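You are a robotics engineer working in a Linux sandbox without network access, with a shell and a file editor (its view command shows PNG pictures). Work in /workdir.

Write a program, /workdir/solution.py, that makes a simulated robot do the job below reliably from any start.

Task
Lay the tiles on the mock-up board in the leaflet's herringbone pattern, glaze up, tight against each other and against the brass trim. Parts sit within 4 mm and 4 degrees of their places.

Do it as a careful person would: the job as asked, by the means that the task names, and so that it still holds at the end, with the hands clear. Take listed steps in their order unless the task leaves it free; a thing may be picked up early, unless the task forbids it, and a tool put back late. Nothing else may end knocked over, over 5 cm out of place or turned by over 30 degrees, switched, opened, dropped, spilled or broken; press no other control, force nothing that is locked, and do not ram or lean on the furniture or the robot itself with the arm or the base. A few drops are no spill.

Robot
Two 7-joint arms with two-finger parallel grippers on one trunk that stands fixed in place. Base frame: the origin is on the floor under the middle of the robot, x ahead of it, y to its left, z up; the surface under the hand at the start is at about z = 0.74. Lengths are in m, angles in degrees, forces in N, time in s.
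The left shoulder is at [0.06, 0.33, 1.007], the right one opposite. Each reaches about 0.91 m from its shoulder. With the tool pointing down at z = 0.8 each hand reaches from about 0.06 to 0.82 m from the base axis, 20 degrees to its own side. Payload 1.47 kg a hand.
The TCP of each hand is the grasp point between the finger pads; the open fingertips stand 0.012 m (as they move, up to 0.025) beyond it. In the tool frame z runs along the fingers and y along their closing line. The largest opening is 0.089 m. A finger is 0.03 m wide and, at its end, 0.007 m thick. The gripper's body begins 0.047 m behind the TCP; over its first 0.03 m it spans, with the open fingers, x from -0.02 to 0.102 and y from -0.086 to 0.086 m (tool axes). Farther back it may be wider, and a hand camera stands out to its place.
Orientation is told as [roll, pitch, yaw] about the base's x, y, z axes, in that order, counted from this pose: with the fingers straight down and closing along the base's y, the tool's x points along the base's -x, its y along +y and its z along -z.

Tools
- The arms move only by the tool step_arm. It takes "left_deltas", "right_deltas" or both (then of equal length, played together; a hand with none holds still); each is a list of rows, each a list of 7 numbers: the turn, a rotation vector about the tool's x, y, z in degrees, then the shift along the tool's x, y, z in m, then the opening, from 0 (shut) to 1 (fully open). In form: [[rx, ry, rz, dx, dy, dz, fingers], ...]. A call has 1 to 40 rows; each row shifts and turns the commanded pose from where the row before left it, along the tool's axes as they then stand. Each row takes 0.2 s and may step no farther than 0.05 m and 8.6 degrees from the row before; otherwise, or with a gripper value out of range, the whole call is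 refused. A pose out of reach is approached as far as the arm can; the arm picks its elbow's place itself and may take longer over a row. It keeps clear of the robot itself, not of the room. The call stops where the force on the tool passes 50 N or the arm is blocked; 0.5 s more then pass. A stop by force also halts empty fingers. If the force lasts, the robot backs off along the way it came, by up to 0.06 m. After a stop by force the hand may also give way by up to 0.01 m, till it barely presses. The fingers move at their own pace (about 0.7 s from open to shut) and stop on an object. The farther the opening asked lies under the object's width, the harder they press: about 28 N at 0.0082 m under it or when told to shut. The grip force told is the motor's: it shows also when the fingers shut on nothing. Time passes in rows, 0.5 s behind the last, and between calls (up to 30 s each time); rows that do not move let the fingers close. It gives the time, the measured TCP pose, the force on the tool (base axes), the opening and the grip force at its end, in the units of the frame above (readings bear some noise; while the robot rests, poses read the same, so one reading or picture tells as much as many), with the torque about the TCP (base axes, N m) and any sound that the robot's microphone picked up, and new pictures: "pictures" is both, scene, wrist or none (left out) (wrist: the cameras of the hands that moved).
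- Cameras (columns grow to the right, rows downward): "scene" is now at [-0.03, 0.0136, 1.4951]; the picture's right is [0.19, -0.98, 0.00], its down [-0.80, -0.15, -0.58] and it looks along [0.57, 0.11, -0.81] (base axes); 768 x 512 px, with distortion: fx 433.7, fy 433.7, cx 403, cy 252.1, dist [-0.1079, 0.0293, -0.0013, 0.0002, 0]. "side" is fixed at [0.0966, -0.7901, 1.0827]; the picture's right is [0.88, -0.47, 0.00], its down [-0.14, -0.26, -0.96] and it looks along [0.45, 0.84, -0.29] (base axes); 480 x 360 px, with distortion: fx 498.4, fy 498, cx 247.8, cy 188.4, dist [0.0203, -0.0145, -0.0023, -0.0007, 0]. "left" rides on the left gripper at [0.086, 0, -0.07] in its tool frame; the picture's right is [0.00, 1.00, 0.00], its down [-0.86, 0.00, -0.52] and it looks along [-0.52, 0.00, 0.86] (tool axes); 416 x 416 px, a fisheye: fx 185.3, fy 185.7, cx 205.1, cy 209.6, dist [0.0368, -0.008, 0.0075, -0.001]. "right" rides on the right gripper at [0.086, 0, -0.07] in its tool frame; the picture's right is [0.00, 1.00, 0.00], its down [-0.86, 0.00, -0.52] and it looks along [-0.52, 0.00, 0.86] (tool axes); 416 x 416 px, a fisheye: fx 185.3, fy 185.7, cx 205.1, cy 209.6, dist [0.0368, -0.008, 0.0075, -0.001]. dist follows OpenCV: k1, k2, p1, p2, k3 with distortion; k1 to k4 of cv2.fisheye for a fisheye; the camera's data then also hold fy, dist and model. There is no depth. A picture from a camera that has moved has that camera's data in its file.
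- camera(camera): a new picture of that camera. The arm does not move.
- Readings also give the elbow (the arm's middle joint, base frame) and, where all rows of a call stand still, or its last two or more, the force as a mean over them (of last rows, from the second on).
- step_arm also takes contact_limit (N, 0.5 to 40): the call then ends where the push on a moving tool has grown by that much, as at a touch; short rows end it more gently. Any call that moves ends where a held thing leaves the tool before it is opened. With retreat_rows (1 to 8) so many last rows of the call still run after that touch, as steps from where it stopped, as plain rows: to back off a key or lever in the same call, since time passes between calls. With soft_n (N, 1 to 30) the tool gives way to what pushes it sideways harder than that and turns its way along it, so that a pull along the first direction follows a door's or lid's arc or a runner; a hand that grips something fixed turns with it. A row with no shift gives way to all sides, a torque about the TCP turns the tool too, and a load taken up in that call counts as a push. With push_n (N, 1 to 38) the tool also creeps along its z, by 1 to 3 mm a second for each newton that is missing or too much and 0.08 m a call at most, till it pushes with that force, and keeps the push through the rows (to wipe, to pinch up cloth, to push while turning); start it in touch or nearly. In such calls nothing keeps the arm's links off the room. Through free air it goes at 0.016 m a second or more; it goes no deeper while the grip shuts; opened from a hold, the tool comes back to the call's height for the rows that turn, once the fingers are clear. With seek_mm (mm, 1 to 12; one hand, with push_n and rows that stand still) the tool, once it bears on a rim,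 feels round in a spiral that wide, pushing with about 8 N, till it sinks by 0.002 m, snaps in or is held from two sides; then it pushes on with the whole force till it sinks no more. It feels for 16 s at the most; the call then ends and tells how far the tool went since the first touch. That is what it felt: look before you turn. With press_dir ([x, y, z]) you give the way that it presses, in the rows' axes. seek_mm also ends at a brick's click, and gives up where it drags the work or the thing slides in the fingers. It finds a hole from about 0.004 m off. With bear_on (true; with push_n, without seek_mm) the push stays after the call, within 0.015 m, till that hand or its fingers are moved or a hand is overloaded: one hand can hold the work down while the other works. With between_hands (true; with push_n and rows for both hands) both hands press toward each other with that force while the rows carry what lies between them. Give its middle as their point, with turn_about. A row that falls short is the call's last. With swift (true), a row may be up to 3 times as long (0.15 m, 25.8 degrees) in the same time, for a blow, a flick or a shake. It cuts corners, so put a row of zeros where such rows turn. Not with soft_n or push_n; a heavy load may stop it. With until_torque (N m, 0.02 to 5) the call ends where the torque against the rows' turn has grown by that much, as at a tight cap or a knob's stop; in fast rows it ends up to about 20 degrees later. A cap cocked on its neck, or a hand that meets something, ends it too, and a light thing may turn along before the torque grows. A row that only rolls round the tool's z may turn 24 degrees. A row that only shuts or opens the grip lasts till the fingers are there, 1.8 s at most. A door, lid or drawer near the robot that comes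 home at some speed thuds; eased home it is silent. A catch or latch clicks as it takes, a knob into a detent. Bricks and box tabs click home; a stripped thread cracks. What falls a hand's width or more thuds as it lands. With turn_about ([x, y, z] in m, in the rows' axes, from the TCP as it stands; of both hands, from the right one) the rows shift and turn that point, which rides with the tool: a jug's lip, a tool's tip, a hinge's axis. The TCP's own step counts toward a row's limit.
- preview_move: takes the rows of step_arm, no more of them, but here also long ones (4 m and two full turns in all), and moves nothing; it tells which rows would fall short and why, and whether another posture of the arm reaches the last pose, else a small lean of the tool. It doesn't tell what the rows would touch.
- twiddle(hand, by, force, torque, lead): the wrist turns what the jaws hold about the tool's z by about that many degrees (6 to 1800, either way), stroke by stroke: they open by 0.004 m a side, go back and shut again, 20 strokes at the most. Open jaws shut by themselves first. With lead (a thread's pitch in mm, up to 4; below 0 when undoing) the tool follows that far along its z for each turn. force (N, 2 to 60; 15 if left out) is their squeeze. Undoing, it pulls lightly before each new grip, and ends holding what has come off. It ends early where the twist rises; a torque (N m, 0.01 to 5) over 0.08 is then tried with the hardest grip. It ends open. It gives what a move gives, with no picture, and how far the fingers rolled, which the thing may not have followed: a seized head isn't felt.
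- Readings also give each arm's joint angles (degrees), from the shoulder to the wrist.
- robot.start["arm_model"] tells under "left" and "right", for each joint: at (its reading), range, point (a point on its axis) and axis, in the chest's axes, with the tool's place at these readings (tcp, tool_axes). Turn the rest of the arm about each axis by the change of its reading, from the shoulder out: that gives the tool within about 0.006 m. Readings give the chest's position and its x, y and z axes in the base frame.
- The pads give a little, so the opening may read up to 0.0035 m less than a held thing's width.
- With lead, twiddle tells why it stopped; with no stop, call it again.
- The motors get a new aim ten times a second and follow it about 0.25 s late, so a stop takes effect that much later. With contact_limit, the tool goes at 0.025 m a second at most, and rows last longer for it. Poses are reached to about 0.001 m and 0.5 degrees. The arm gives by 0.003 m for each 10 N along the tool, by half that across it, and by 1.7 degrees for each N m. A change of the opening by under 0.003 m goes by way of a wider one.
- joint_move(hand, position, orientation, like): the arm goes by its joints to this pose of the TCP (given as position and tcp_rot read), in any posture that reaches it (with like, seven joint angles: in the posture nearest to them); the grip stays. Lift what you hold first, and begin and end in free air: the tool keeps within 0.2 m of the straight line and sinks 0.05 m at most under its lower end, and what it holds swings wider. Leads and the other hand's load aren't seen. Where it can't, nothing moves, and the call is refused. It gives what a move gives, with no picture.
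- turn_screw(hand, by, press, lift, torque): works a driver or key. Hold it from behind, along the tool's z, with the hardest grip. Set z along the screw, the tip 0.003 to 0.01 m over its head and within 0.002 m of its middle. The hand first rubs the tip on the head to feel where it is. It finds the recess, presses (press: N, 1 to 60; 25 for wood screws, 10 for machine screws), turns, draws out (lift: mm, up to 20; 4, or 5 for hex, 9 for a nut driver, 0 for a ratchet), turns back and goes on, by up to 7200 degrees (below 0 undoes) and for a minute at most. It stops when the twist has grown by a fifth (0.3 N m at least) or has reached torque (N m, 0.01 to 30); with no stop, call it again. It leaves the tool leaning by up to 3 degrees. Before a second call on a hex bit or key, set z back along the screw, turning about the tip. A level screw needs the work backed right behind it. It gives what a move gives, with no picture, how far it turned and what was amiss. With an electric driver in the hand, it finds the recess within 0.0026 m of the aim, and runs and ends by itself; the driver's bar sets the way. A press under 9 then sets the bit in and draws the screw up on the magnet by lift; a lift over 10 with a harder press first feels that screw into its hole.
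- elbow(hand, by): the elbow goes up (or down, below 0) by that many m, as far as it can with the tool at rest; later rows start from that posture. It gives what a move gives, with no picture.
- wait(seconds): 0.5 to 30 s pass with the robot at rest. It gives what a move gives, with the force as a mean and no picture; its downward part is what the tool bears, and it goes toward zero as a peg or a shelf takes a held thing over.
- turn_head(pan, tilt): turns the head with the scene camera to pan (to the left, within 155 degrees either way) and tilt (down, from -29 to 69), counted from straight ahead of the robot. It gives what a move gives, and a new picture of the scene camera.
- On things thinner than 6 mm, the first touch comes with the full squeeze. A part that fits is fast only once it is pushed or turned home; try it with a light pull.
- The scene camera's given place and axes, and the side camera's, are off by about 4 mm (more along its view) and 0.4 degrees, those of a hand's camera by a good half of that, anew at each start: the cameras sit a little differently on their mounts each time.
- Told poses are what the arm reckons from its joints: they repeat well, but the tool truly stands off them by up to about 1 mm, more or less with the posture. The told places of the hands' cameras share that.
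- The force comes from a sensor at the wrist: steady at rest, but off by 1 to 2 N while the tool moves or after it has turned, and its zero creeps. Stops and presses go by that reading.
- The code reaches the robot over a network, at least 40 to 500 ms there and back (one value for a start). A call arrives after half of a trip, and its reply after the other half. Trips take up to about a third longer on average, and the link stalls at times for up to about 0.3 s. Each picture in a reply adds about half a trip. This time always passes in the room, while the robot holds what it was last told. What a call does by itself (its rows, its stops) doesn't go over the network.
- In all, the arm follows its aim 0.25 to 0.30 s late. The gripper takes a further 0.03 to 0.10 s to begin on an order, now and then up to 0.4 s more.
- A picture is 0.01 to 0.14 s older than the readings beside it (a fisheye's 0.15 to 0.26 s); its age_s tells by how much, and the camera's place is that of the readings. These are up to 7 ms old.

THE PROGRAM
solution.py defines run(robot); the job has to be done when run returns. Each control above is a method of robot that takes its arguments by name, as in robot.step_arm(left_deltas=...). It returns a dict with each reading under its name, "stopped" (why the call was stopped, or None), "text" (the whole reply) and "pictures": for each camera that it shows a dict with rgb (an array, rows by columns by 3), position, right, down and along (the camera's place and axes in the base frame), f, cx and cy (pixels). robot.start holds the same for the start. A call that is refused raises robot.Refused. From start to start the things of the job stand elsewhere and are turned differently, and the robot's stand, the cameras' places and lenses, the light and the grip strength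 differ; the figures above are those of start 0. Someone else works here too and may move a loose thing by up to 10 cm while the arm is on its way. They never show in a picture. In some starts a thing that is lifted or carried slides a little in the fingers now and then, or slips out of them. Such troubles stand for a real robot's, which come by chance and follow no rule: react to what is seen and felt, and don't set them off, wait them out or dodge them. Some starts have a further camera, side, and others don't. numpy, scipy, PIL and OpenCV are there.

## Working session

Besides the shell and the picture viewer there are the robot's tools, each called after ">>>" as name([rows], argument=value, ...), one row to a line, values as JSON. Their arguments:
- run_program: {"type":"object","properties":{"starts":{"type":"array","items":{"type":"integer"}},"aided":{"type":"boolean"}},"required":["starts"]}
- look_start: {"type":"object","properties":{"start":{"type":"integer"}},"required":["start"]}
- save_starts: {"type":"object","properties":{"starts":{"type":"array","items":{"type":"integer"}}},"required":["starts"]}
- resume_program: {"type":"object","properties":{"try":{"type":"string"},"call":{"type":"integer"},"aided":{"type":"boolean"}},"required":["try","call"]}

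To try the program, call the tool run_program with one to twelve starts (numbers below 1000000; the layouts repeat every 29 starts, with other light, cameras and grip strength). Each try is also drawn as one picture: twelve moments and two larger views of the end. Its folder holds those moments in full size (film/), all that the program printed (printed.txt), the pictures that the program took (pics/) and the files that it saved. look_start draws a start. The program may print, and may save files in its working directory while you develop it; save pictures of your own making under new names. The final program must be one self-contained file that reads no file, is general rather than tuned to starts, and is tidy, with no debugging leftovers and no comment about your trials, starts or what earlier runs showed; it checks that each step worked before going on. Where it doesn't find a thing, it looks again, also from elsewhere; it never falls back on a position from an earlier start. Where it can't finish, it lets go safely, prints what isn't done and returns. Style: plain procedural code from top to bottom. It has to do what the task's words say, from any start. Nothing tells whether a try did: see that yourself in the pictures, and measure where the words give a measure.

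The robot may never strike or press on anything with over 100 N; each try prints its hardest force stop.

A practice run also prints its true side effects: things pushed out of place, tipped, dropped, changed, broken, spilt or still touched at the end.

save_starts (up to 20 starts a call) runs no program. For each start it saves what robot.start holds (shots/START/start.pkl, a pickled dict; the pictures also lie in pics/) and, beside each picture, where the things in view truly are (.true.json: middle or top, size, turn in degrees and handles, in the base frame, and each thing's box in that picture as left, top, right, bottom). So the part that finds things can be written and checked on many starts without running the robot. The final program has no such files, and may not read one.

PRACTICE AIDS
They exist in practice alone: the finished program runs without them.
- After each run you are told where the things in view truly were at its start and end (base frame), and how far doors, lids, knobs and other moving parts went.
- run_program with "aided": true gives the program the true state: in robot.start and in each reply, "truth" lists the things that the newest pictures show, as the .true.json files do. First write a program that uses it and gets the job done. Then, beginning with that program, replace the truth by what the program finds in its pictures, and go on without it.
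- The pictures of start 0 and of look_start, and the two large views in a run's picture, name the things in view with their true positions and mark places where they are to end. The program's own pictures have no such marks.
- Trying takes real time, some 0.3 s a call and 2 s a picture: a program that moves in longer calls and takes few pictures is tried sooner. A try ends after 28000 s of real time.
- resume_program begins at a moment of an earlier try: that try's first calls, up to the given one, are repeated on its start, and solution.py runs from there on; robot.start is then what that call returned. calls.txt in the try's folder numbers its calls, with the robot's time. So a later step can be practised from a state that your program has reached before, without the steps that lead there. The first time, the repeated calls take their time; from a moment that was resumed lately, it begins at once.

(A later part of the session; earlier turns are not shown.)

View /workdir/pics/m1.png

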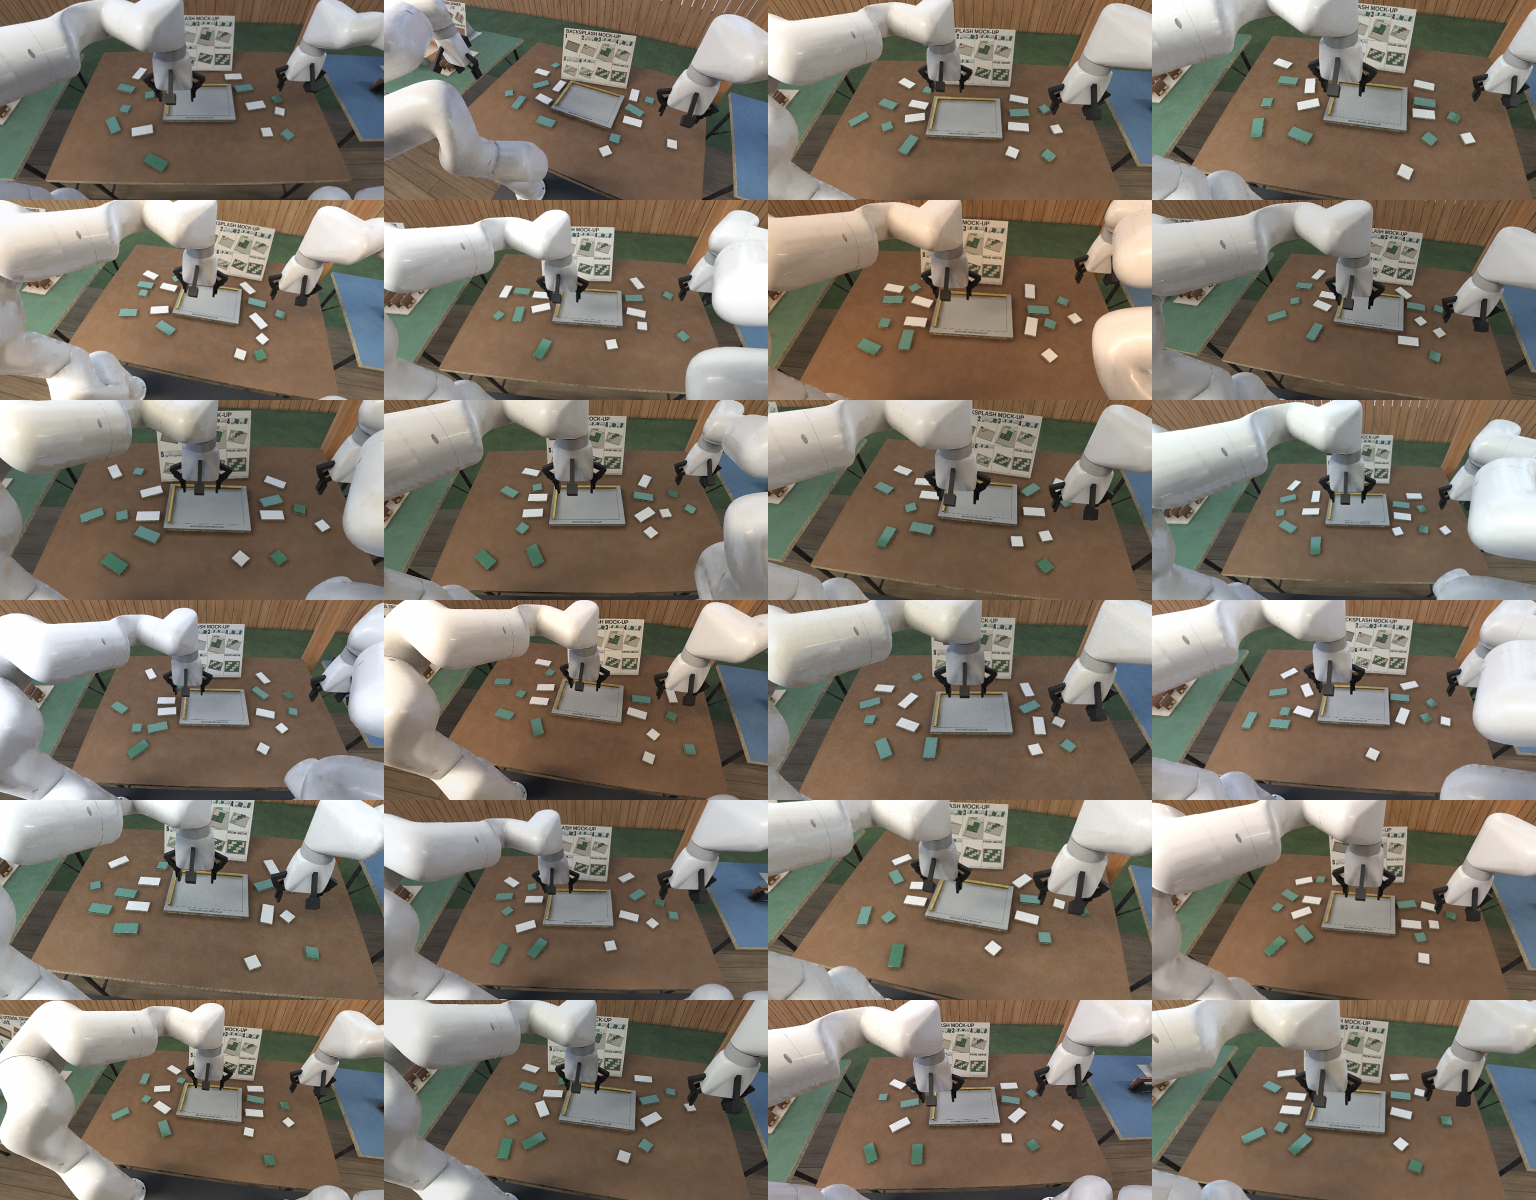

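View /workdir/pics/z.png

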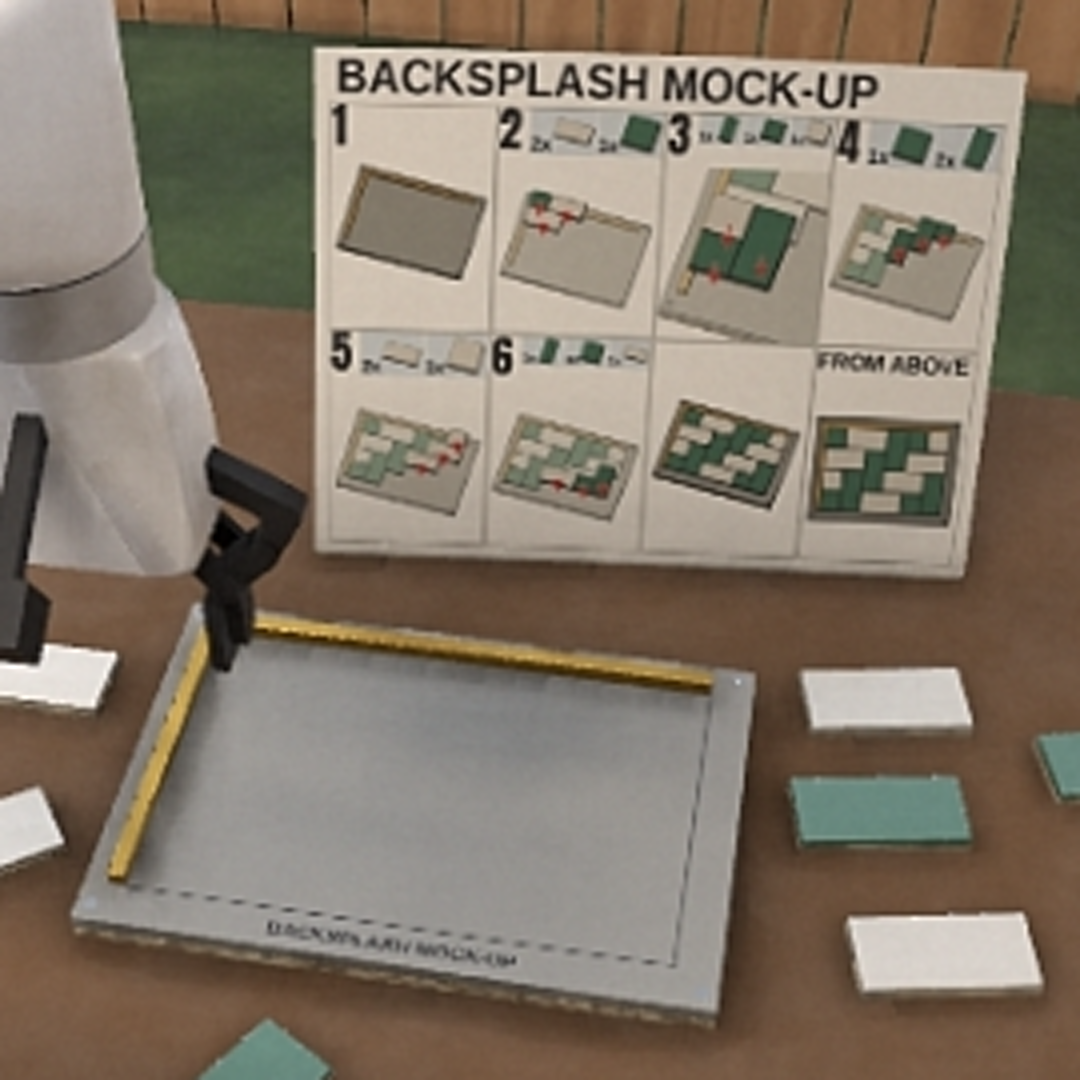

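```bash
cd /workdir; mkdir -p dev; cat > dev/base.py <<'E'
import numpy as np, cv2, pickle
from scipy.spatial.transform import Rotation as Rot
DOWN = np.diag([-1.0, 1.0, -1.0])
def rot(rpy): return Rot.from_euler('xyz', rpy, degrees=True).as_matrix() @ DOWN
def pose(r, h): return np.array(r[h+'_position']), rot(r[h+'_tcp_rot'])
def rows_to(p0, R0, p1, R1, g, step=0.045, turn=8.0):
    rv = Rot.from_matrix(R0.T @ R1).as_rotvec()
    n = max(1, int(np.ceil(np.linalg.norm(p1-p0)/step)), int(np.ceil(np.degrees(np.linalg.norm(rv))/turn)))
    out=[]; R=R0
    for i in range(n):
        out.append([*map(float,np.degrees(rv/n)), *map(float,R.T@(p1-p0)/n), g])
        R = R @ Rot.from_rotvec(rv/n).as_matrix()
    return out
S={}
def go(robot,h,p,rpy,g,step=0.045,**kw):
    p0,R0=pose(S['r'],h)
    R1=rot(rpy) if np.ndim(rpy)==1 else rpy
    rows=rows_to(p0,R0,np.array(p,float),R1,g,step)
    for i in range(0,len(rows),40):
        r=robot.step_arm(**{h+'_deltas':rows[i:i+40]},**kw); S['r']=r
        if r['stopped']: break
    print('go',h,np.round(p,4),rpy if np.ndim(rpy)==1 else '',g,'->',r['time_s'],r[h+'_position'],r[h+'_tcp_rot'],r[h+'_contact_force'],r[h+'_gripper_width'],r[h+'_finger_force'],r[h+'_joint angles'],r['stopped'])
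    return r
E
cat dev/base.py > solution.py; cat >> solution.py <<'E'
def run(robot):
    S['r']=robot.start
    print([a for a in dir(robot) if not a.startswith('_')])
    p0,R0=pose(S['r'],'left')
    r=robot.preview_move(left_deltas=rows_to(p0,R0,np.array([0.85,0.33,0.78]),R0,1.0))
    print({k:v for k,v in r.items() if k!='truth'})
    r=robot.preview_move(left_deltas=rows_to(p0,R0,np.array([0.55,0.33,0.85]),R0,1.0))
    print({k:v for k,v in r.items() if k!='truth'})
    r=go(robot,'left',[0.55,0.25,0.95],[0,0,-90],1.0,pictures='both')
    print({k:v for k,v in r.items() if k not in('truth','pictures')})
    go(robot,'left',[0.55,0.25,0.95],[0,0,0],1.0)
    go(robot,'left',[0.55,0.25,0.95],[0,0,90],1.0,pictures='both')
    go(robot,'left',[0.55,0.25,0.95],[0,0,0],1.0)
    go(robot,'left',[0.62,0.17,0.90],[0,0,0],1.0,pictures='wrist')
    go(robot,'left',[0.76,0.12,0.97],[0,-35,-10],1.0,pictures='both')
    robot.camera(camera='side')
E
```

```text
(no output)
```

>>> run_program(starts=[0], aided=true)

```text
start 0: the program ran to its end; ended at 15 s after 9 calls; force stops 0; side effects: none; picture: runs/004_start0/film.png
truly, at the start (base frame, m): green half tile middle [0.707, -0.225, 0.745], turned 16.0 degrees; white backsplash tile middle [0.668, 0.411, 0.745], turned -90.0 degrees; white backsplash tile middle [0.738, -0.105, 0.745], turned -78.0 degrees; white half tile middle [0.361, -0.058, 0.745], turned -110.0 degrees; green half tile middle [0.823, 0.387, 0.745], turned -97.0 degrees; green backsplash tile middle [0.397, 0.528, 0.745], turned -94.0 degrees; green backsplash tile middle [0.648, -0.105, 0.745], turned 101.0 degrees; green backsplash tile middle [0.391, 0.21, 0.745], turned 149.0 degrees; green half tile middle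 [0.541, 0.518, 0.745], turned -89.0 degrees; white half tile middle [0.425, -0.181, 0.745], turned -45.0 degrees; white backsplash tile middle [0.553, -0.143, 0.745], turned -78.0 degrees; white backsplash tile middle [0.755, 0.545, 0.745], turned -84.0 degrees; white backsplash tile middle [0.53, 0.401, 0.745], turned -54.0 degrees; green half tile middle [0.467, -0.36, 0.745], turned -87.0 degrees; green backsplash tile middle [0.656, 0.596, 0.745], turned -69.0 degrees
truly, at the end (base frame, m): green half tile middle [0.707, -0.225, 0.745], turned 16.0 degrees; white backsplash tile middle [0.668, 0.411, 0.745], turned -90.0 degrees; white backsplash tile middle [0.738, -0.105, 0.745], turned -78.0 degrees; white half tile middle [0.361, -0.058, 0.745], turned -110.0 degrees; green half tile middle [0.823, 0.387, 0.745], turned -97.0 degrees; green backsplash tile middle [0.397, 0.528, 0.745], turned -94.0 degrees; green backsplash tile middle [0.648, -0.105, 0.745], turned 101.0 degrees; green backsplash tile middle [0.391, 0.21, 0.745], turned 149.0 degrees; green half tile middle [0.541, 0.518, 0.745], turned -89.0 degrees; white half tile middle [0.425, -0.181, 0.745], turned -45.0 degrees; white backsplash tile middle [0.553, -0.143, 0.745], turned -78.0 degrees; white backsplash tile middle [0.755, 0.545, 0.745], turned -84.0 degrees; white backsplash tile middle [0.53, 0.401, 0.745], turned -54.0 degrees; green half tile middle [0.467, -0.36, 0.745], turned -87.0 degrees; green backsplash tile middle [0.656, 0.596, 0.745], turned -69.0 degrees; tile leaflet middle [0.932, 0.069, 0.873], turned -83.0 degrees
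 joint 7 at its end (1 is at the shoulder); short by 0.008 m and 7.0 degrees)\nright_position: [0.4734, -0.2516, 1.0116]\nright_tcp_rot: [0.0, -0.1, 0.0]\nright_contact_force: [0.2, -0.1, 0.0]\nright_wrist_torque: [0.02, 0.03, 0.0]\nright_gripper_width: 0.0888\nright_finger_force: 0.0\nright_joint angles: [92.9, -36.6, -65.7, 119.1, -33.6, 79.8, -141.1]\nright_elbow: [0.1161, -0.485, 1.2549]\nleft joints allow a turn about the tool's z of: [0.0, -350.0]\nchest position: [-0.0, -0.0002, 1.0069]\nchest axes: [[1.0, 0.0, 0.0], [0.0, 1.0, 0.0], [0.0, 0.0, 1.0]]\nhead pan, tilt: [10.7, 54.6]", 'time_s': 2.8, 'left_position': [0.5207, 0.2497, 0.9672], 'left_tcp_rot': [-0.2, 0.2, -57.9], 'left_contact_force': [0.1, 0.0, -0.7], 'left_wrist_torque': [0.03, -0.02, 0.01], 'left_gripper_width': 0.0888, 'left_finger_force': 0.1, 'left_joint angles': [137.1, -102.2, -48.4, 109.3, -88.5, 133.2, -175.4], 'left_elbow': [0.3021, 0.5009, 0.979], 'left hand out of reach, approached as far as the arm can': 'row 9 (row 9: joint 7 at its end (1 is at the shoulder); short by 0.008 m and 7.0 degrees)', 'right_position': [0.4734, -0.2516, 1.0116], 'right_tcp_rot': [0.0, -0.1, 0.0], 'right_contact_force': [0.2, -0.1, 0.0], 'right_wrist_torque': [0.02, 0.03, 0.0], 'right_gripper_width': 0.0888, 'right_finger_force': 0.0, 'right_joint angles': [92.9, -36.6, -65.7, 119.1, -33.6, 79.8, -141.1], 'right_elbow': [0.1161, -0.485, 1.2549], "left joints allow a turn about the tool's z of": [0.0, -350.0], 'chest position': [-0.0, -0.0002, 1.0069], 'chest axes': [[1.0, 0.0, 0.0], [0.0, 1.0, 0.0], [0.0, 0.0, 1.0]], 'head pan, tilt': [10.7, 54.6]}
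go left [0.55 0.25 0.95] [0, 0, 0] 1.0 -> 5.1 [0.5495, 0.2501, 0.9505] [0.1, 0.0, 0.1] [0.3, 0.1, 0.2] 0.0888 0.1 [135.5, -99.0, -54.1, 105.6, -89.7, 127.0, -121.8] None
go left [0.55 0.25 0.95] [0, 0, 90] 1.0 -> 8.1 [0.5495, 0.2506, 0.9504] [-0.2, 0.0, 89.9] [-0.7, 0.8, 0.7] 0.0888 0.0 [135.0, -98.9, -54.3, 105.9, -89.6, 126.5, -31.9] None
go left [0.55 0.25 0.95] [0, 0, 0] 1.0 -> 11.4 [0.5503, 0.2498, 0.9506] [-0.3, 0.0, 0.1] [0.2, 0.2, -0.2] 0.0888 0.0 [135.6, -99.5, -53.7, 105.5, -90.0, 127.0, -121.8] None
go left [0.62 0.17 0.9 ] [0, 0, 0] 1.0 -> 12.6 [0.6201, 0.1708, 0.9006] [0.4, 0.2, 0.3] [0.4, 0.4, 0.0] 0.0888 0.0 [150.0, -97.2, -61.2, 88.8, -98.9, 118.9, -125.0] None
go left [0.76 0.12 0.97] [0, -35, -10] 1.0 -> 14.3 [0.7596, 0.1195, 0.97] [-0.2, -35.1, -10.0] [-0.7, -0.3, 0.0] 0.0888 0.0 [153.3, -95.7, -63.8, 86.0, -122.5, 89.5, -139.4] None
```

```bash
cd /workdir; ls -R runs/004_start0; head -c 2500 runs/004_start0/printed.txt; echo; cut -c1-200 runs/004_start0/calls.txt
```

```text
runs/004_start0:
calls.txt
film
film.png
pics
printed.txt
solution.py

runs/004_start0/film:
00_0s.png
01_0s.png
02_3s.png
03_3s.png
04_3s.png
05_8s.png
06_8s.png
07_14s.png
08_14s.png
09_14s.png
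10_15s.png
11_15s.png

runs/004_start0/pics:
000_left.json
000_left.png
000_right.json
000_right.png
000_scene.json
000_scene.png
000_side.json
000_side.png
003_left.json
003_left.png
003_scene.json
003_scene.png
005_left.json
005_left.png
005_scene.json
005_scene.png
007_left.json
007_left.png
008_left.json
008_left.png
008_scene.json
008_scene.png
009_side.json
009_side.png
['Refused', 'start']
{'stopped': None, 'text': 'left hand would fall short: row 9, 10 (row 9: joint 1, 7 at its end (1 is at the shoulder); short by 0.036 m and 0.0 degrees; no clear posture reaches the last pose from here; it does with the tool turned by [0.0, -30.0, 0.0] degrees about the base axes)', 'left hand would fall short': 'row 9, 10 (row 9: joint 1, 7 at its end (1 is at the shoulder); short by 0.036 m and 0.0 degrees; no clear posture reaches the last pose from here; it does with the tool turned by [0.0, -30.0, 0.0] degrees about the base axes)', 'pictures': {}}
{'stopped': None, 'text': 'every row is in reach', 'every row is in reach': '', 'pictures': {}}
go left [0.55 0.25 0.95] [0, 0, -90] 1.0 -> 2.8 [0.5207, 0.2497, 0.9672] [-0.2, 0.2, -57.9] [0.1, 0.0, -0.7] 0.0888 0.1 [137.1, -102.2, -48.4, 109.3, -88.5, 133.2, -175.4] None
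{'stopped': None, 'text': "time_s: 2.8\nleft_position: [0.5207, 0.2497, 0.9672]\nleft_tcp_rot: [-0.2, 0.2, -57.9]\nleft_contact_force: [0.1, 0.0, -0.7]\nleft_wrist_torque: [0.03, -0.02, 0.01]\nleft_gripper_width: 0.0888\nleft_finger_force: 0.1\nleft_joint angles: [137.1, -102.2, -48.4, 109.3, -88.5, 133.2, -175.4]\nleft_elbow: [0.3021, 0.5009, 0.979]\nleft hand out of reach, approached as far as the arm can: row 9 (row 9: joint 7 at its end (1 is at the shoulder); short by 0.008 m and 7.0 degrees)\nright_position: [0.4734, -0.2516, 1.0116]\nright_tcp_rot: [0.0, -0.1, 0.0]\nright_contact_force: [0.2, -0.1, 0.0]\nright_wrist_torque: [0.02, 0.03, 0.0]\nright_gripper_width: 0.0888\nright_finger_force: 0.0\nright_joint angles: [92.9, -36.6, -65.7, 119.1, -33.6, 79.8, -141.1]\nright_elbow: [0.1161, -0.485, 1.2549]\nleft joints allow a turn about the tool's z of: [0.0, -350.0]\nchest position: [-0.0, -0.0002, 1.0069]\nchest axes: [[1.0, 0.0, 0.0], [0.0, 1.0, 0.0], [0.0, 0.0, 1.0]]\nhead pan, tilt: [10.7, 54.6]", 'time_s': 2.8, 'left_position': [0.5207, 0.2497, 0.9672], 'left_tcp_rot': [-0.2, 0.2, -57.9], 'left_contact_force': [0.1, 0.0, -0.7], 'left_wrist_torque': [0.03, -0.02, 0.01], 'left_gripper_width': 0.0888, 'left_finger_force': 0.1, 'left_joint angles': [137.1, -102.2, -48.4, 109.3, -88.5, 133.2, -175.4], 'left_elbow': [0.3021, 0.5009, 0.979], 'left hand out of reach, approached as far as the arm can': 'row 9 (row 9: joint 7 at its end (1 is at the shoulder); short by 0.008 m and 7.0 degrees)', 'right_position': [0.4734, -0.2516, 1.0116], 'right_tcp_rot': [0.0, -0.1, 0.0], 'right_contact_force': [0.2, -0.1, 0.0], 'righ
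1 0.1 s preview_move
2 0.2 s preview_move
3 2.8 s step_arm
4 5.1 s step_arm
5 8.1 s step_arm
6 11.4 s step_arm
7 12.6 s step_arm
8 14.3 s step_arm
9 14.5 s camera
```

View /workdir/runs/004_start0/film.png

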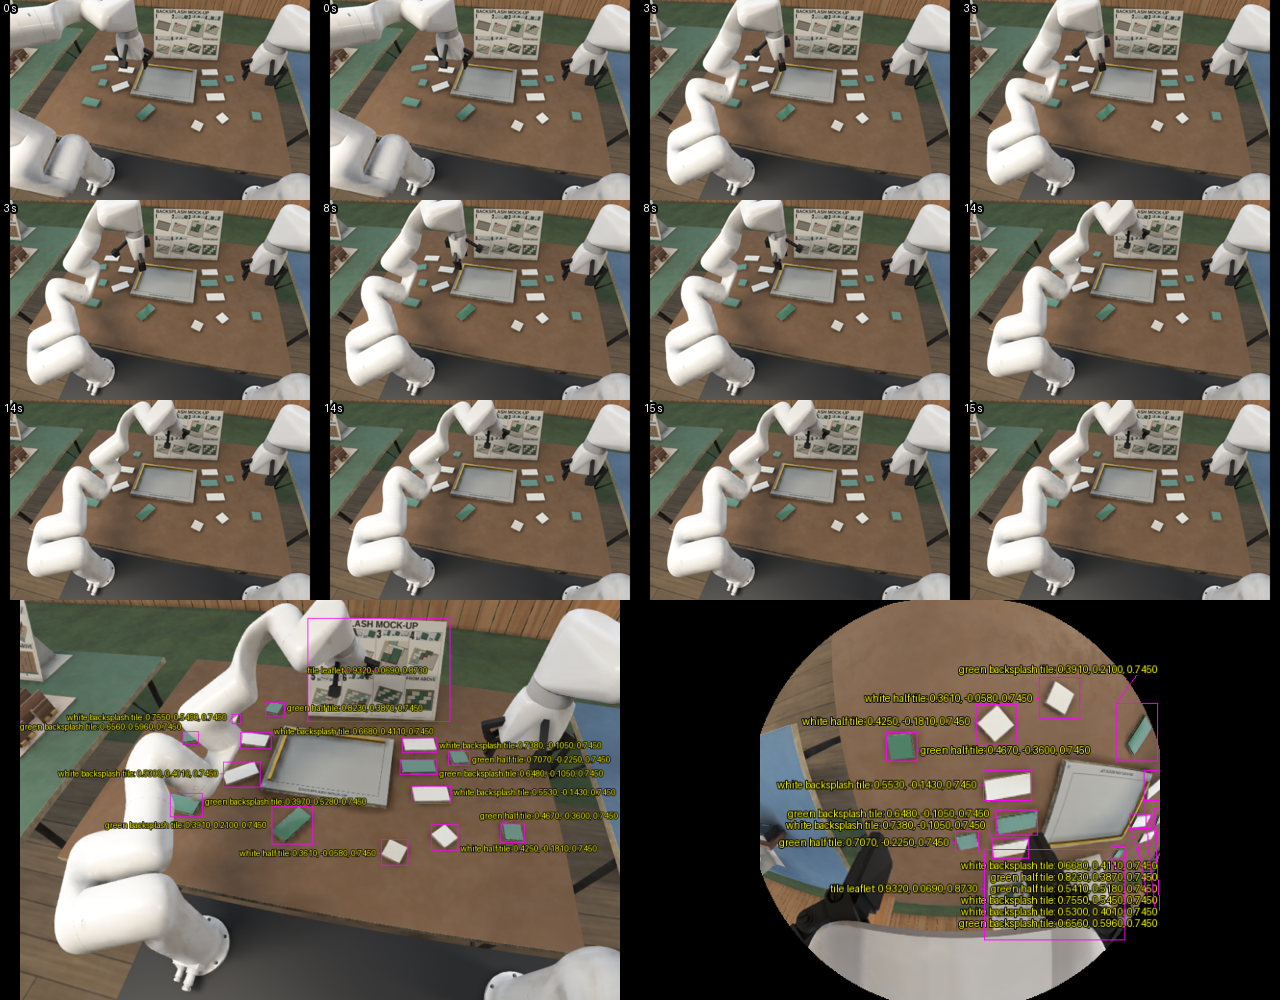

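```bash
cd /workdir; python3 -c "
import cv2,numpy as np
a=cv2.imread('runs/004_start0/pics/008_left.png')[::-1,::-1]
b=cv2.imread('runs/004_start0/pics/007_left.png')[::-1,::-1]
cv2.imwrite('pics/z.png',cv2.resize(np.hstack([a,b]),None,fx=2,fy=2,interpolation=cv2.INTER_CUBIC))
"
```

```text
(no output)
```

View /workdir/pics/z.png

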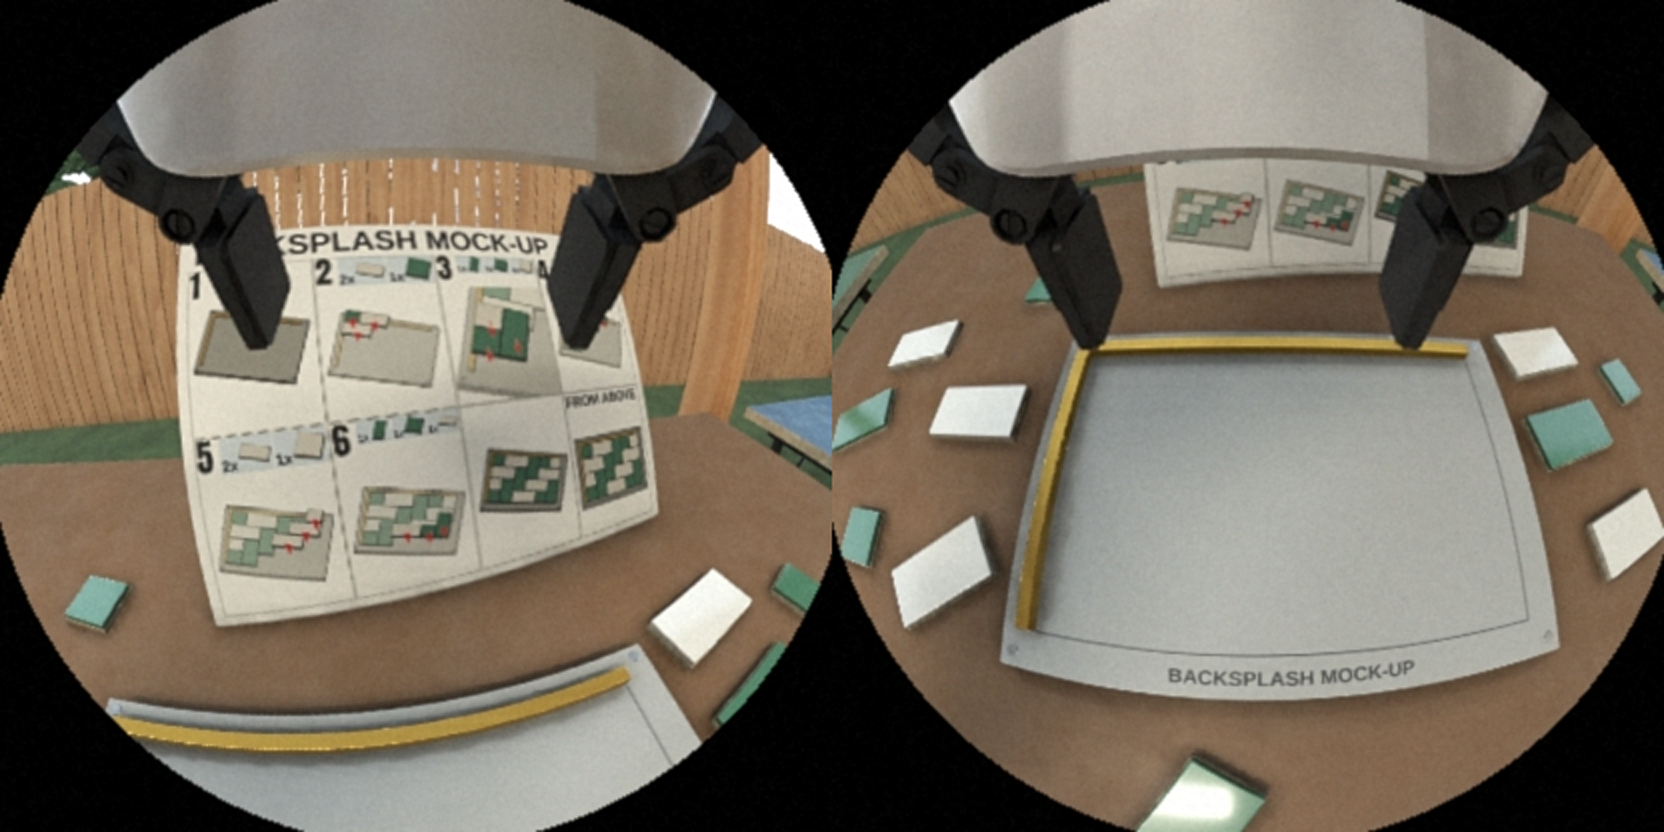

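```bash
cd /workdir; cat > dev/kin.py <<'E'
def spin(axis, a):
    x, y, z = axis
    K = np.array([[0, -z, y], [z, 0, -x], [-y, x, 0]])
    return np.eye(3) + np.sin(a) * K + (1 - np.cos(a)) * K @ K
def fk(model, q):
    R = np.eye(3); t = np.zeros(3); axes=[]; pts=[]
    for a, p, d in zip(model['axis'], model['point'], np.radians(np.array(q) - model['at'])):
        a = np.array(a)/np.linalg.norm(a); p=np.array(p)
        axes.append(R@a); pts.append(R@p+t)
        Q = spin(a, d)
        t = t + R@(p - Q@p); R = R@Q
    return R@np.array(model['tcp'])+t, R@np.array(model['tool_axes']).T, np.array(axes), np.array(pts)
E
cat > dev/t1.py <<'E'
exec(open('dev/base.py').read()); exec(open('dev/kin.py').read())
np.set_printoptions(precision=4,suppress=True,linewidth=150)
d=pickle.load(open('shots/0/start.pkl','rb'))
for h in('left','right'):
    m=d['arm_model'][h]
    p,R,A,P=fk(m,[0]*7); print(h,p,'\n',R,'\n',np.hstack([A,P]))
p,R,A,P=fk(d['arm_model']['left'],[153.3, -95.7, -63.8, 86.0, -122.5, 89.5, -139.4]); print(p+d['chest position'],Rot.from_matrix(R@DOWN).as_euler('xyz',degrees=True))
for s in range(0,40):
    d=pickle.load(open(f'shots/{s}/start.pkl','rb'))
    sc=d['pictures']['scene'];l=d['pictures']['left'];r=d['pictures']['right']
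    p,R=pose(d,'left')
    if s%3==0: print(s,d['left_position'],d['left_joint angles'],d['right_position'],d['right_joint angles'],d['chest position'],sc['f'],l['f'],r['f'],R.T@(l['position']-p),R.T@l['along'],l['rgb'].shape,l['model'])
E
python3 dev/t1.py
```

```text
left [-0.041   0.3299  0.8822] 
 [[-1.     -0.0002  0.0001]
 [ 0.0002 -1.     -0.0001]
 [ 0.0001 -0.0001  1.    ]] 
 [[ 0.      0.     -1.      0.06    0.33    0.    ]
 [ 0.0001  1.      0.      0.06    0.33    0.    ]
 [-0.      0.     -1.      0.06    0.33    0.293 ]
 [ 0.      1.      0.0001  0.1125  0.33    0.293 ]
 [ 0.      0.     -1.      0.035   0.3299  0.6354]
 [ 0.0001  1.      0.0001  0.035   0.3299  0.6354]
 [-0.0001  0.0001 -1.     -0.041   0.33    0.7324]]
right [-0.041  -0.3301  0.8824] 
 [[-1.      0.0002  0.0001]
 [-0.0002 -1.     -0.0001]
 [ 0.0001 -0.0001  1.    ]] 
 [[ 0.      0.      1.      0.06   -0.33    0.    ]
 [-0.      1.      0.      0.06   -0.33    0.    ]
 [-0.      0.      1.      0.06   -0.33    0.293 ]
 [-0.0001  1.      0.0001  0.1125 -0.33    0.293 ]
 [-0.     -0.      1.      0.035  -0.3301  0.6356]
 [-0.      1.      0.      0.035  -0.3301  0.6356]
 [ 0.0001 -0.0001  1.     -0.041  -0.33    0.7326]]
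[0.7595 0.1196 0.9698] [ -0.2843 -35.0186  -9.9329]
0 [0.4701, 0.2532, 1.0011] [87.1, -31.3, -64.0, 121.6, -28.8, 75.3, -145.1] [0.4734, -0.2512, 1.0115] [92.9, -36.7, -65.7, 119.2, -33.6, 79.8, -141.1] [-0.0, -0.0002, 1.0069] 433.7 185.3 185.3 [ 0.086  -0.0001 -0.07  ] [-0.517   0.0016  0.856 ] (416, 416, 3) fisheye
3 [0.4246, 0.1842, 1.0335] [39.0, -17.3, -15.0, 123.0, -4.6, 73.8, -154.0] [0.4317, -0.1668, 1.032] [82.7, -23.6, -49.9, 120.2, -18.4, 76.3, -140.2] [0.0001, -0.0001, 1.007] 348.1 185.3 185.3 [ 0.0858 -0.0006 -0.0696] [-0.5171  0.0014  0.8559] (416, 416, 3) fisheye
6 [0.2841, 0.6619, 1.0931] [-23.5, -17.2, -27.2, 111.7, -7.8, 83.7, 131.2] [0.3812, -0.09, 1.0845] [46.1, -15.2, -8.0, 113.2, -2.1, 81.9, -141.3] [-0.0001, -0.0001, 1.0071] 357.9 185.3 185.3 [ 0.0862  0.     -0.0695] [-0.5179  0.001   0.8554] (416, 416, 3) fisheye
9 [0.3782, 0.1016, 1.0654] [43.9, -17.0, -7.0, 118.1, -2.1, 78.9, -142.3] [0.4193, -0.1962, 1.0567] [81.2, -30.9, -47.4, 120.1, -22.4, 82.5, -138.7] [0.0002, 0.0001, 1.007] 350.3 185.3 185.3 [ 0.0855 -0.0005 -0.0699] [-0.5164  0.001   0.8564] (416, 416, 3) fisheye
12 [0.381, 0.0902, 1.0745] [49.7, -15.5, -11.1, 115.0, -3.0, 80.2, -140.4] [0.3891, -0.2518, 1.05] [73.9, -42.4, -43.1, 127.7, -27.5, 86.5, -138.6] [-0.0, 0.0, 1.0071] 371.9 185.3 185.3 [ 0.0855 -0.0007 -0.0696] [-0.5173  0.001   0.8558] (416, 416, 3) fisheye
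15 [0.38, 0.0935, 1.0623] [50.1, -16.0, -11.8, 117.4, -3.3, 78.4, -140.5] [0.3997, -0.2337, 1.0423] [76.3, -38.9, -45.0, 126.9, -26.6, 83.6, -138.3] [0.0002, -0.0001, 1.0069] 428.4 185.3 185.3 [ 0.0854  0.0003 -0.0698] [-0.5168  0.0001  0.8561] (416, 416, 3) fisheye
18 [0.4519, 0.0992, 1.0095] [27.2, -4.2, 3.2, 114.6, 0.3, 69.6, -149.7] [0.4141, -0.2066, 1.0495] [79.9, -33.2, -46.9, 122.5, -23.8, 82.2, -138.5] [-0.0001, -0.0001, 1.0071] 369.1 185.3 185.3 [ 0.0859 -0.0005 -0.0695] [-0.5165 -0.0006  0.8562] (416, 416, 3) fisheye
21 [0.4568, 0.0739, 1.0325] [29.0, -1.3, 3.8, 107.7, 0.1, 73.6, -147.2] [0.4116, -0.2115, 1.024] [78.8, -34.1, -47.8, 127.0, -25.1, 78.7, -138.3] [-0.0, -0.0002, 1.0071] 459.9 185.3 185.3 [ 0.0858  0.0004 -0.0696] [-0.5175 -0.0007  0.8557] (416, 416, 3) fisheye
24 [0.3904, 0.0326, 1.0942] [34.0, -6.5, 7.5, 103.1, 0.8, 83.3, -138.6] [0.389, -0.2519, 1.0594] [73.8, -42.3, -42.3, 126.4, -27.1, 87.7, -139.1] [0.0001, 0.0, 1.007] 386.9 185.3 185.3 [ 0.0861 -0.0008 -0.0696] [-0.5182 -0.0011  0.8553] (416, 416, 3) fisheye
27 [0.3827, 0.0823, 1.0569] [42.1, -14.1, -4.1, 116.9, -0.9, 77.2, -141.5] [0.3654, -0.2843, 1.094] [57.2, -41.3, -31.7, 124.7, -20.3, 91.9, -148.4] [-0.0001, -0.0, 1.007] 366.0 185.3 185.3 [ 0.0856 -0.0002 -0.0698] [-0.518  -0.0007  0.8554] (416, 416, 3) fisheye
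30 [0.3906, 0.0299, 1.0633] [32.7, -6.5, 8.9, 108.2, 1.0, 78.2, -138.6] [0.4359, -0.309, 1.022] [-64.9, -38.1, 52.9, 125.9, 29.9, 80.8, 155.9] [0.0001, -0.0002, 1.0069] 426.6 185.3 185.3 [ 0.0865 -0.0002 -0.0694] [-0.5188 -0.0017  0.8549] (416, 416, 3) fisheye
33 [0.4915, 0.1076, 1.0424] [21.3, 1.2, 6.0, 103.2, -0.1, 75.7, -152.6] [0.5505, -0.3349, 1.0324] [102.9, -31.9, -85.0, 101.8, -32.1, 82.6, -156.6] [-0.0, 0.0001, 1.0069] 440.4 185.3 185.3 [ 0.0874  0.0006 -0.0686] [-0.5188 -0.0004  0.8548] (416, 416, 3) fisheye
36 [0.4797, 0.1323, 1.0148] [18.9, -2.6, 6.2, 112.0, 0.2, 70.6, -154.9] [0.3951, -0.241, 1.0713] [76.0, -39.9, -42.9, 123.0, -25.8, 88.6, -138.8] [0.0003, 0.0001, 1.0069] 422.0 185.3 185.3 [ 0.086  -0.0001 -0.0699] [-0.5187  0.0021  0.855 ] (416, 416, 3) fisheye
39 [0.385, 0.072, 1.0588] [46.6, -12.6, -7.2, 115.1, -1.6, 77.4, -140.2] [0.5508, -0.2776, 1.0036] [-69.7, 26.6, 89.0, 105.6, -27.6, 75.7, -153.4] [-0.0002, -0.0001, 1.007] 350.7 185.3 185.3 [ 0.0854  0.0007 -0.0697] [-0.5174 -0.0001  0.8557] (416, 416, 3) fisheye
```

```bash
cd /workdir; cat >> dev/kin.py <<'E'
def ik(model, chest, p, R):
    p = np.array(p) - chest
    sh = np.array(model['point'][0]); s = np.sign(model['axis'][0][2])
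    q = np.array([s*np.degrees(np.arctan2(p[1]-sh[1], p[0]-sh[0])), 30, 0, 90, 0, 60, 0.])
    _, R0, A, _ = fk(model, q)
    q[6] = np.degrees(np.arctan2(A[6]@np.cross(R0[:,0],R[:,0]), R0[:,0]@R[:,0]))
    free=[0,1,3,4,5,6]
    for i in range(40):
        p0,R0,A,P = fk(model,q)
        e = np.r_[p-p0, 0.3*Rot.from_matrix(R@R0.T).as_rotvec()]
        if np.linalg.norm(e)<1e-4:
            q[6]=(q[6]+180)%360-180
            return q
        J = np.vstack([np.cross(A,p0-P).T,0.3*A.T])[:,free]
        d = np.degrees(J.T@np.linalg.solve(J@J.T+1e-5*np.eye(6),e))
        q[free]+=d*min(1,20/np.abs(d).max())
    return None
E
cat dev/base.py dev/kin.py > solution.py; cat >> solution.py <<'E'
def jm(robot,h,p,rpy):
    q=ik(robot.start['arm_model'][h],np.array(robot.start['chest position']),p,rot(rpy))
    r=robot.joint_move(hand=h,position=list(p),orientation=list(rpy),like=list(map(float,q))); S['r']=r
    print('jm',np.round(q,1),r['time_s'],r[h+'_position'],r[h+'_tcp_rot'],r[h+'_joint angles'],r['stopped'])
def run(robot):
    S['r']=robot.start
    jm(robot,'left',[0.25,0.60,0.98],[0,0,180])
    jm(robot,'right',[0.25,-0.60,0.98],[0,0,180])
    robot.camera(camera='scene')
    go(robot,'left',[0.38,0.36,0.80],[0,0,180],1.0,pictures='both')
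    for g in (1.0,0.85,0.7,0.56,0.35,0.0):
        go(robot,'left',[0.38,0.36,0.772],[0,0,180],g,step=0.004)
        r=robot.step_arm(left_deltas=[[0,0,0,0,0,0,g]]*2);S['r']=r
        r=go(robot,'left',[0.38,0.36,0.745],[0,0,180],g,step=0.0008,contact_limit=3,pictures='wrist')
        r=robot.wait(seconds=0.5);S['r']=r
        print('   touch',g,r['left_position'],r['left_contact_force'],r['left_wrist_torque'])
        if g in (0.56,0.0): robot.camera(camera='side'); robot.camera(camera='scene')
    go(robot,'left',[0.38,0.36,0.85],[0,0,180],0.0)
    go(robot,'left',[0.60,0.17,0.90],[0,0,180],0.0,pictures='both')
    go(robot,'left',[0.60,0.17,0.79],[0,0,180],0.0)
    r=go(robot,'left',[0.60,0.17,0.76],[0,0,180],0.0,step=0.0008,contact_limit=3)
    print(r['text'])
    go(robot,'left',[0.60,0.17,0.82],[0,0,180],0.0)
    for i in range(4):
        r=robot.step_arm(left_deltas=[[0,0,0,0.01,0,0,0.0]]); print(r['left_position'],r['left_tcp_rot'])
        r=robot.step_arm(left_deltas=[[0,0,0,-0.01,0,0,0.0]]); print(r['left_position'],r['left_tcp_rot'])
    S['r']=r
    go(robot,'left',[0.62,0.15,0.92],[0,0,180],1.0,pictures='wrist')
    go(robot,'left',[0.62,0.15,0.92],[0,0,90],1.0,pictures='wrist')
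    go(robot,'left',[0.62,0.15,0.92],[0,0,10],1.0,pictures='wrist')
    go(robot,'left',[0.62,0.15,0.92],[0,0,150],1.0)
    go(robot,'left',[0.62,0.15,0.92],[0,0,270],1.0,pictures='wrist')
    go(robot,'left',[0.66,0.24,0.83],[0,0,200],1.0,pictures='wrist')
    go(robot,'left',[0.66,0.24,0.83],[0,0,45],1.0,pictures='wrist')
    go(robot,'left',[0.53,0.40,0.85],[0,0,126],1.0,pictures='wrist')
    go(robot,'left',[0.53,0.401,0.80],[0,0,126],0.8,pictures='wrist')
    go(robot,'left',[0.53,0.401,0.766],[0,0,126],0.8,step=0.01,pictures='wrist')
    r=robot.step_arm(left_deltas=[[0,0,0,0,0,0,0.4]],pictures='wrist'); S['r']=r; print(r['text'])
    go(robot,'left',[0.53,0.401,0.81],[0,0,126],0.4,step=0.01,pictures='both')
E
```

```text
(no output)
```

>>> run_program(starts=[0], aided=true)

```text
start 0: the program ran to its end; ended at 104 s after 57 calls; force stops 0; side effects: none; picture: runs/005_start0/film.png
truly, at the start (base frame, m): green half tile middle [0.707, -0.225, 0.745], turned 16.0 degrees; white backsplash tile middle [0.668, 0.411, 0.745], turned -90.0 degrees; white backsplash tile middle [0.738, -0.105, 0.745], turned -78.0 degrees; white half tile middle [0.361, -0.058, 0.745], turned -110.0 degrees; green half tile middle [0.823, 0.387, 0.745], turned -97.0 degrees; green backsplash tile middle [0.397, 0.528, 0.745], turned -94.0 degrees; green backsplash tile middle [0.648, -0.105, 0.745], turned 101.0 degrees; green backsplash tile middle [0.391, 0.21, 0.745], turned 149.0 degrees; green half tile middle [0.541, 0.518, 0.745], turned -89.0 degrees; white half tile middle [0.425, -0.181, 0.745], turned -45.0 degrees; white backsplash tile middle [0.553, -0.143, 0.745], turned -78.0 degrees; white backsplash tile middle [0.755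, 0.545, 0.745], turned -84.0 degrees; white backsplash tile middle [0.53, 0.401, 0.745], turned -54.0 degrees; green half tile middle [0.467, -0.36, 0.745], turned -87.0 degrees; green backsplash tile middle [0.656, 0.596, 0.745], turned -69.0 degrees
truly, at the end (base frame, m): green half tile middle [0.707, -0.225, 0.745], turned 16.0 degrees; white backsplash tile middle [0.668, 0.411, 0.745], turned -90.0 degrees; white backsplash tile middle [0.738, -0.105, 0.745], turned -78.0 degrees; white half tile middle [0.361, -0.058, 0.745], turned -110.0 degrees; green half tile middle [0.823, 0.387, 0.745], turned -97.0 degrees; green backsplash tile middle [0.397, 0.528, 0.745], turned -94.0 degrees; green backsplash tile middle [0.648, -0.105, 0.745], turned 101.0 degrees; green backsplash tile middle [0.391, 0.21, 0.745], turned 149.0 degrees; green half tile middle [0.541, 0.518, 0.745], turned -89.0 degrees; white half tile middle [0.425, -0.181, 0.745], turned -45.0 degrees; white backsplash tile middle [0.553, -0.143, 0.745], turned -78.0 degrees; white backsplash tile middle [0.755, 0.545, 0.745], turned -84.0 degrees; white backsplash tile middle [0.485, 0.44, 0.745], turned -55.0 degrees; green half tile middle [0.467, -0.36, 0.745], turned -87.0 degrees; green backsplash tile middle [0.656, 0.596, 0.745], turned -69.0 degrees
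.8, 68.7, -54.4] None
go left [0.62 0.15 0.92] [0, 0, 10] 1.0 -> 80.2 [0.6195, 0.1498, 0.9203] [-0.2, 0.2, 10.0] [0.1, -1.0, -1.3] 0.0888 0.0 [-29.4, 43.6, 65.8, 89.3, -40.5, 74.0, -128.0] None
go left [0.62 0.15 0.92] [0, 0, 150] 1.0 -> 84.5 [0.6188, 0.1491, 0.9202] [0.0, -0.3, 150.3] [0.0, 0.1, -0.5] 0.0888 0.0 [-14.3, 31.0, 41.0, 90.6, -21.6, 66.9, 1.7] None
go left [0.62 0.15 0.92] [0, 0, 270] 1.0 -> 88.2 [0.6207, 0.1509, 0.9203] [0.2, 0.2, -90.1] [0.2, -0.4, -0.4] 0.0888 0.0 [-0.5, 26.6, 22.6, 91.4, -11.3, 64.1, 114.8] None
go left [0.66 0.24 0.83] [0, 0, 200] 1.0 -> 90.6 [0.6602, 0.2394, 0.8296] [0.0, 0.0, -160.1] [0.1, -0.2, -0.2] 0.0888 0.1 [-14.0, 38.3, 28.6, 91.2, -20.9, 55.9, 41.1] None
go left [0.66 0.24 0.83] [0, 0, 45] 1.0 -> 95.3 [0.6597, 0.2395, 0.8293] [-0.1, 0.1, 45.0] [0.1, -0.8, -0.7] 0.0888 0.1 [-32.3, 50.2, 56.0, 89.6, -44.7, 64.7, -101.0] None
go left [0.53 0.4  0.85] [0, 0, 126] 1.0 -> 98.5 [0.5291, 0.3995, 0.8505] [-0.2, -0.3, 126.4] [-0.1, -0.9, -0.1] 0.0888 0.1 [-63.9, 18.3, 57.6, 124.6, -21.5, 47.4, -46.3] None
go left [0.53  0.401 0.8  ] [0, 0, 126] 0.8 -> 99.5 [0.5305, 0.4001, 0.7994] [0.2, 0.2, 125.8] [0.1, -0.4, -0.5] 0.0709 0.0 [-58.0, 25.4, 50.4, 125.5, -29.4, 41.6, -41.8] None
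go left [0.53  0.401 0.766] [0, 0, 126] 0.8 -> 101.0 [0.5301, 0.4023, 0.7676] [0.2, 0.1, 125.9] [-0.9, 0.5, 2.8] 0.0713 1.9 [-54.3, 29.5, 45.5, 125.4, -34.2, 38.3, -38.8] None
time_s: 102.3
left_position: [0.5314, 0.4008, 0.7727]
left_tcp_rot: [0.4, -0.1, 125.8]
left_contact_force: [-3.2, -1.3, 12.8]
left_mean force: [-2.68, -0.98, 10.48]
left_wrist_torque: [0.0, 0.35, 0.0]
left_gripper_width: 0.0363
left_finger_force: 2.5
left_joint angles: [-54.4, 29.2, 46.1, 124.9, -33.4, 39.4, -39.2]
left_elbow: [0.1922, 0.45, 1.245]
right_position: [0.2496, -0.6001, 0.9796]
right_tcp_rot: [0.2, -0.1, 180.0]
right_contact_force: [0.9, -0.6, -1.1]
right_mean force: [0.89, -0.51, -1.13]
right_wrist_torque: [0.07, 0.12, 0.0]
right_gripper_width: 0.0888
right_finger_force: 0.1
right_joint angles: [-52.5, -28.1, -1.9, 141.3, -1.2, 66.7, -53.7]
right_elbow: [0.0028, -0.2581, 1.2899]
left joints allow a turn about the tool's z of: [150.0, -280.0]
chest position: [-0.0003, -0.0004, 1.0069]
chest axes: [[1.0, 0.0, 0.0003], [0.0, 1.0, 0.0002], [-0.0003, -0.0002, 1.0]]
head pan, tilt: [10.7, 54.6]
go left [0.53  0.401 0.81 ] [0, 0, 126] 0.4 -> 103.8 [0.5281, 0.4021, 0.8036] [-0.3, 0.2, 126.3] [0.0, -0.2, -0.4] 0.0353 0.1 [-58.4, 23.8, 50.4, 126.4, -28.1, 41.0, -42.4] None
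```

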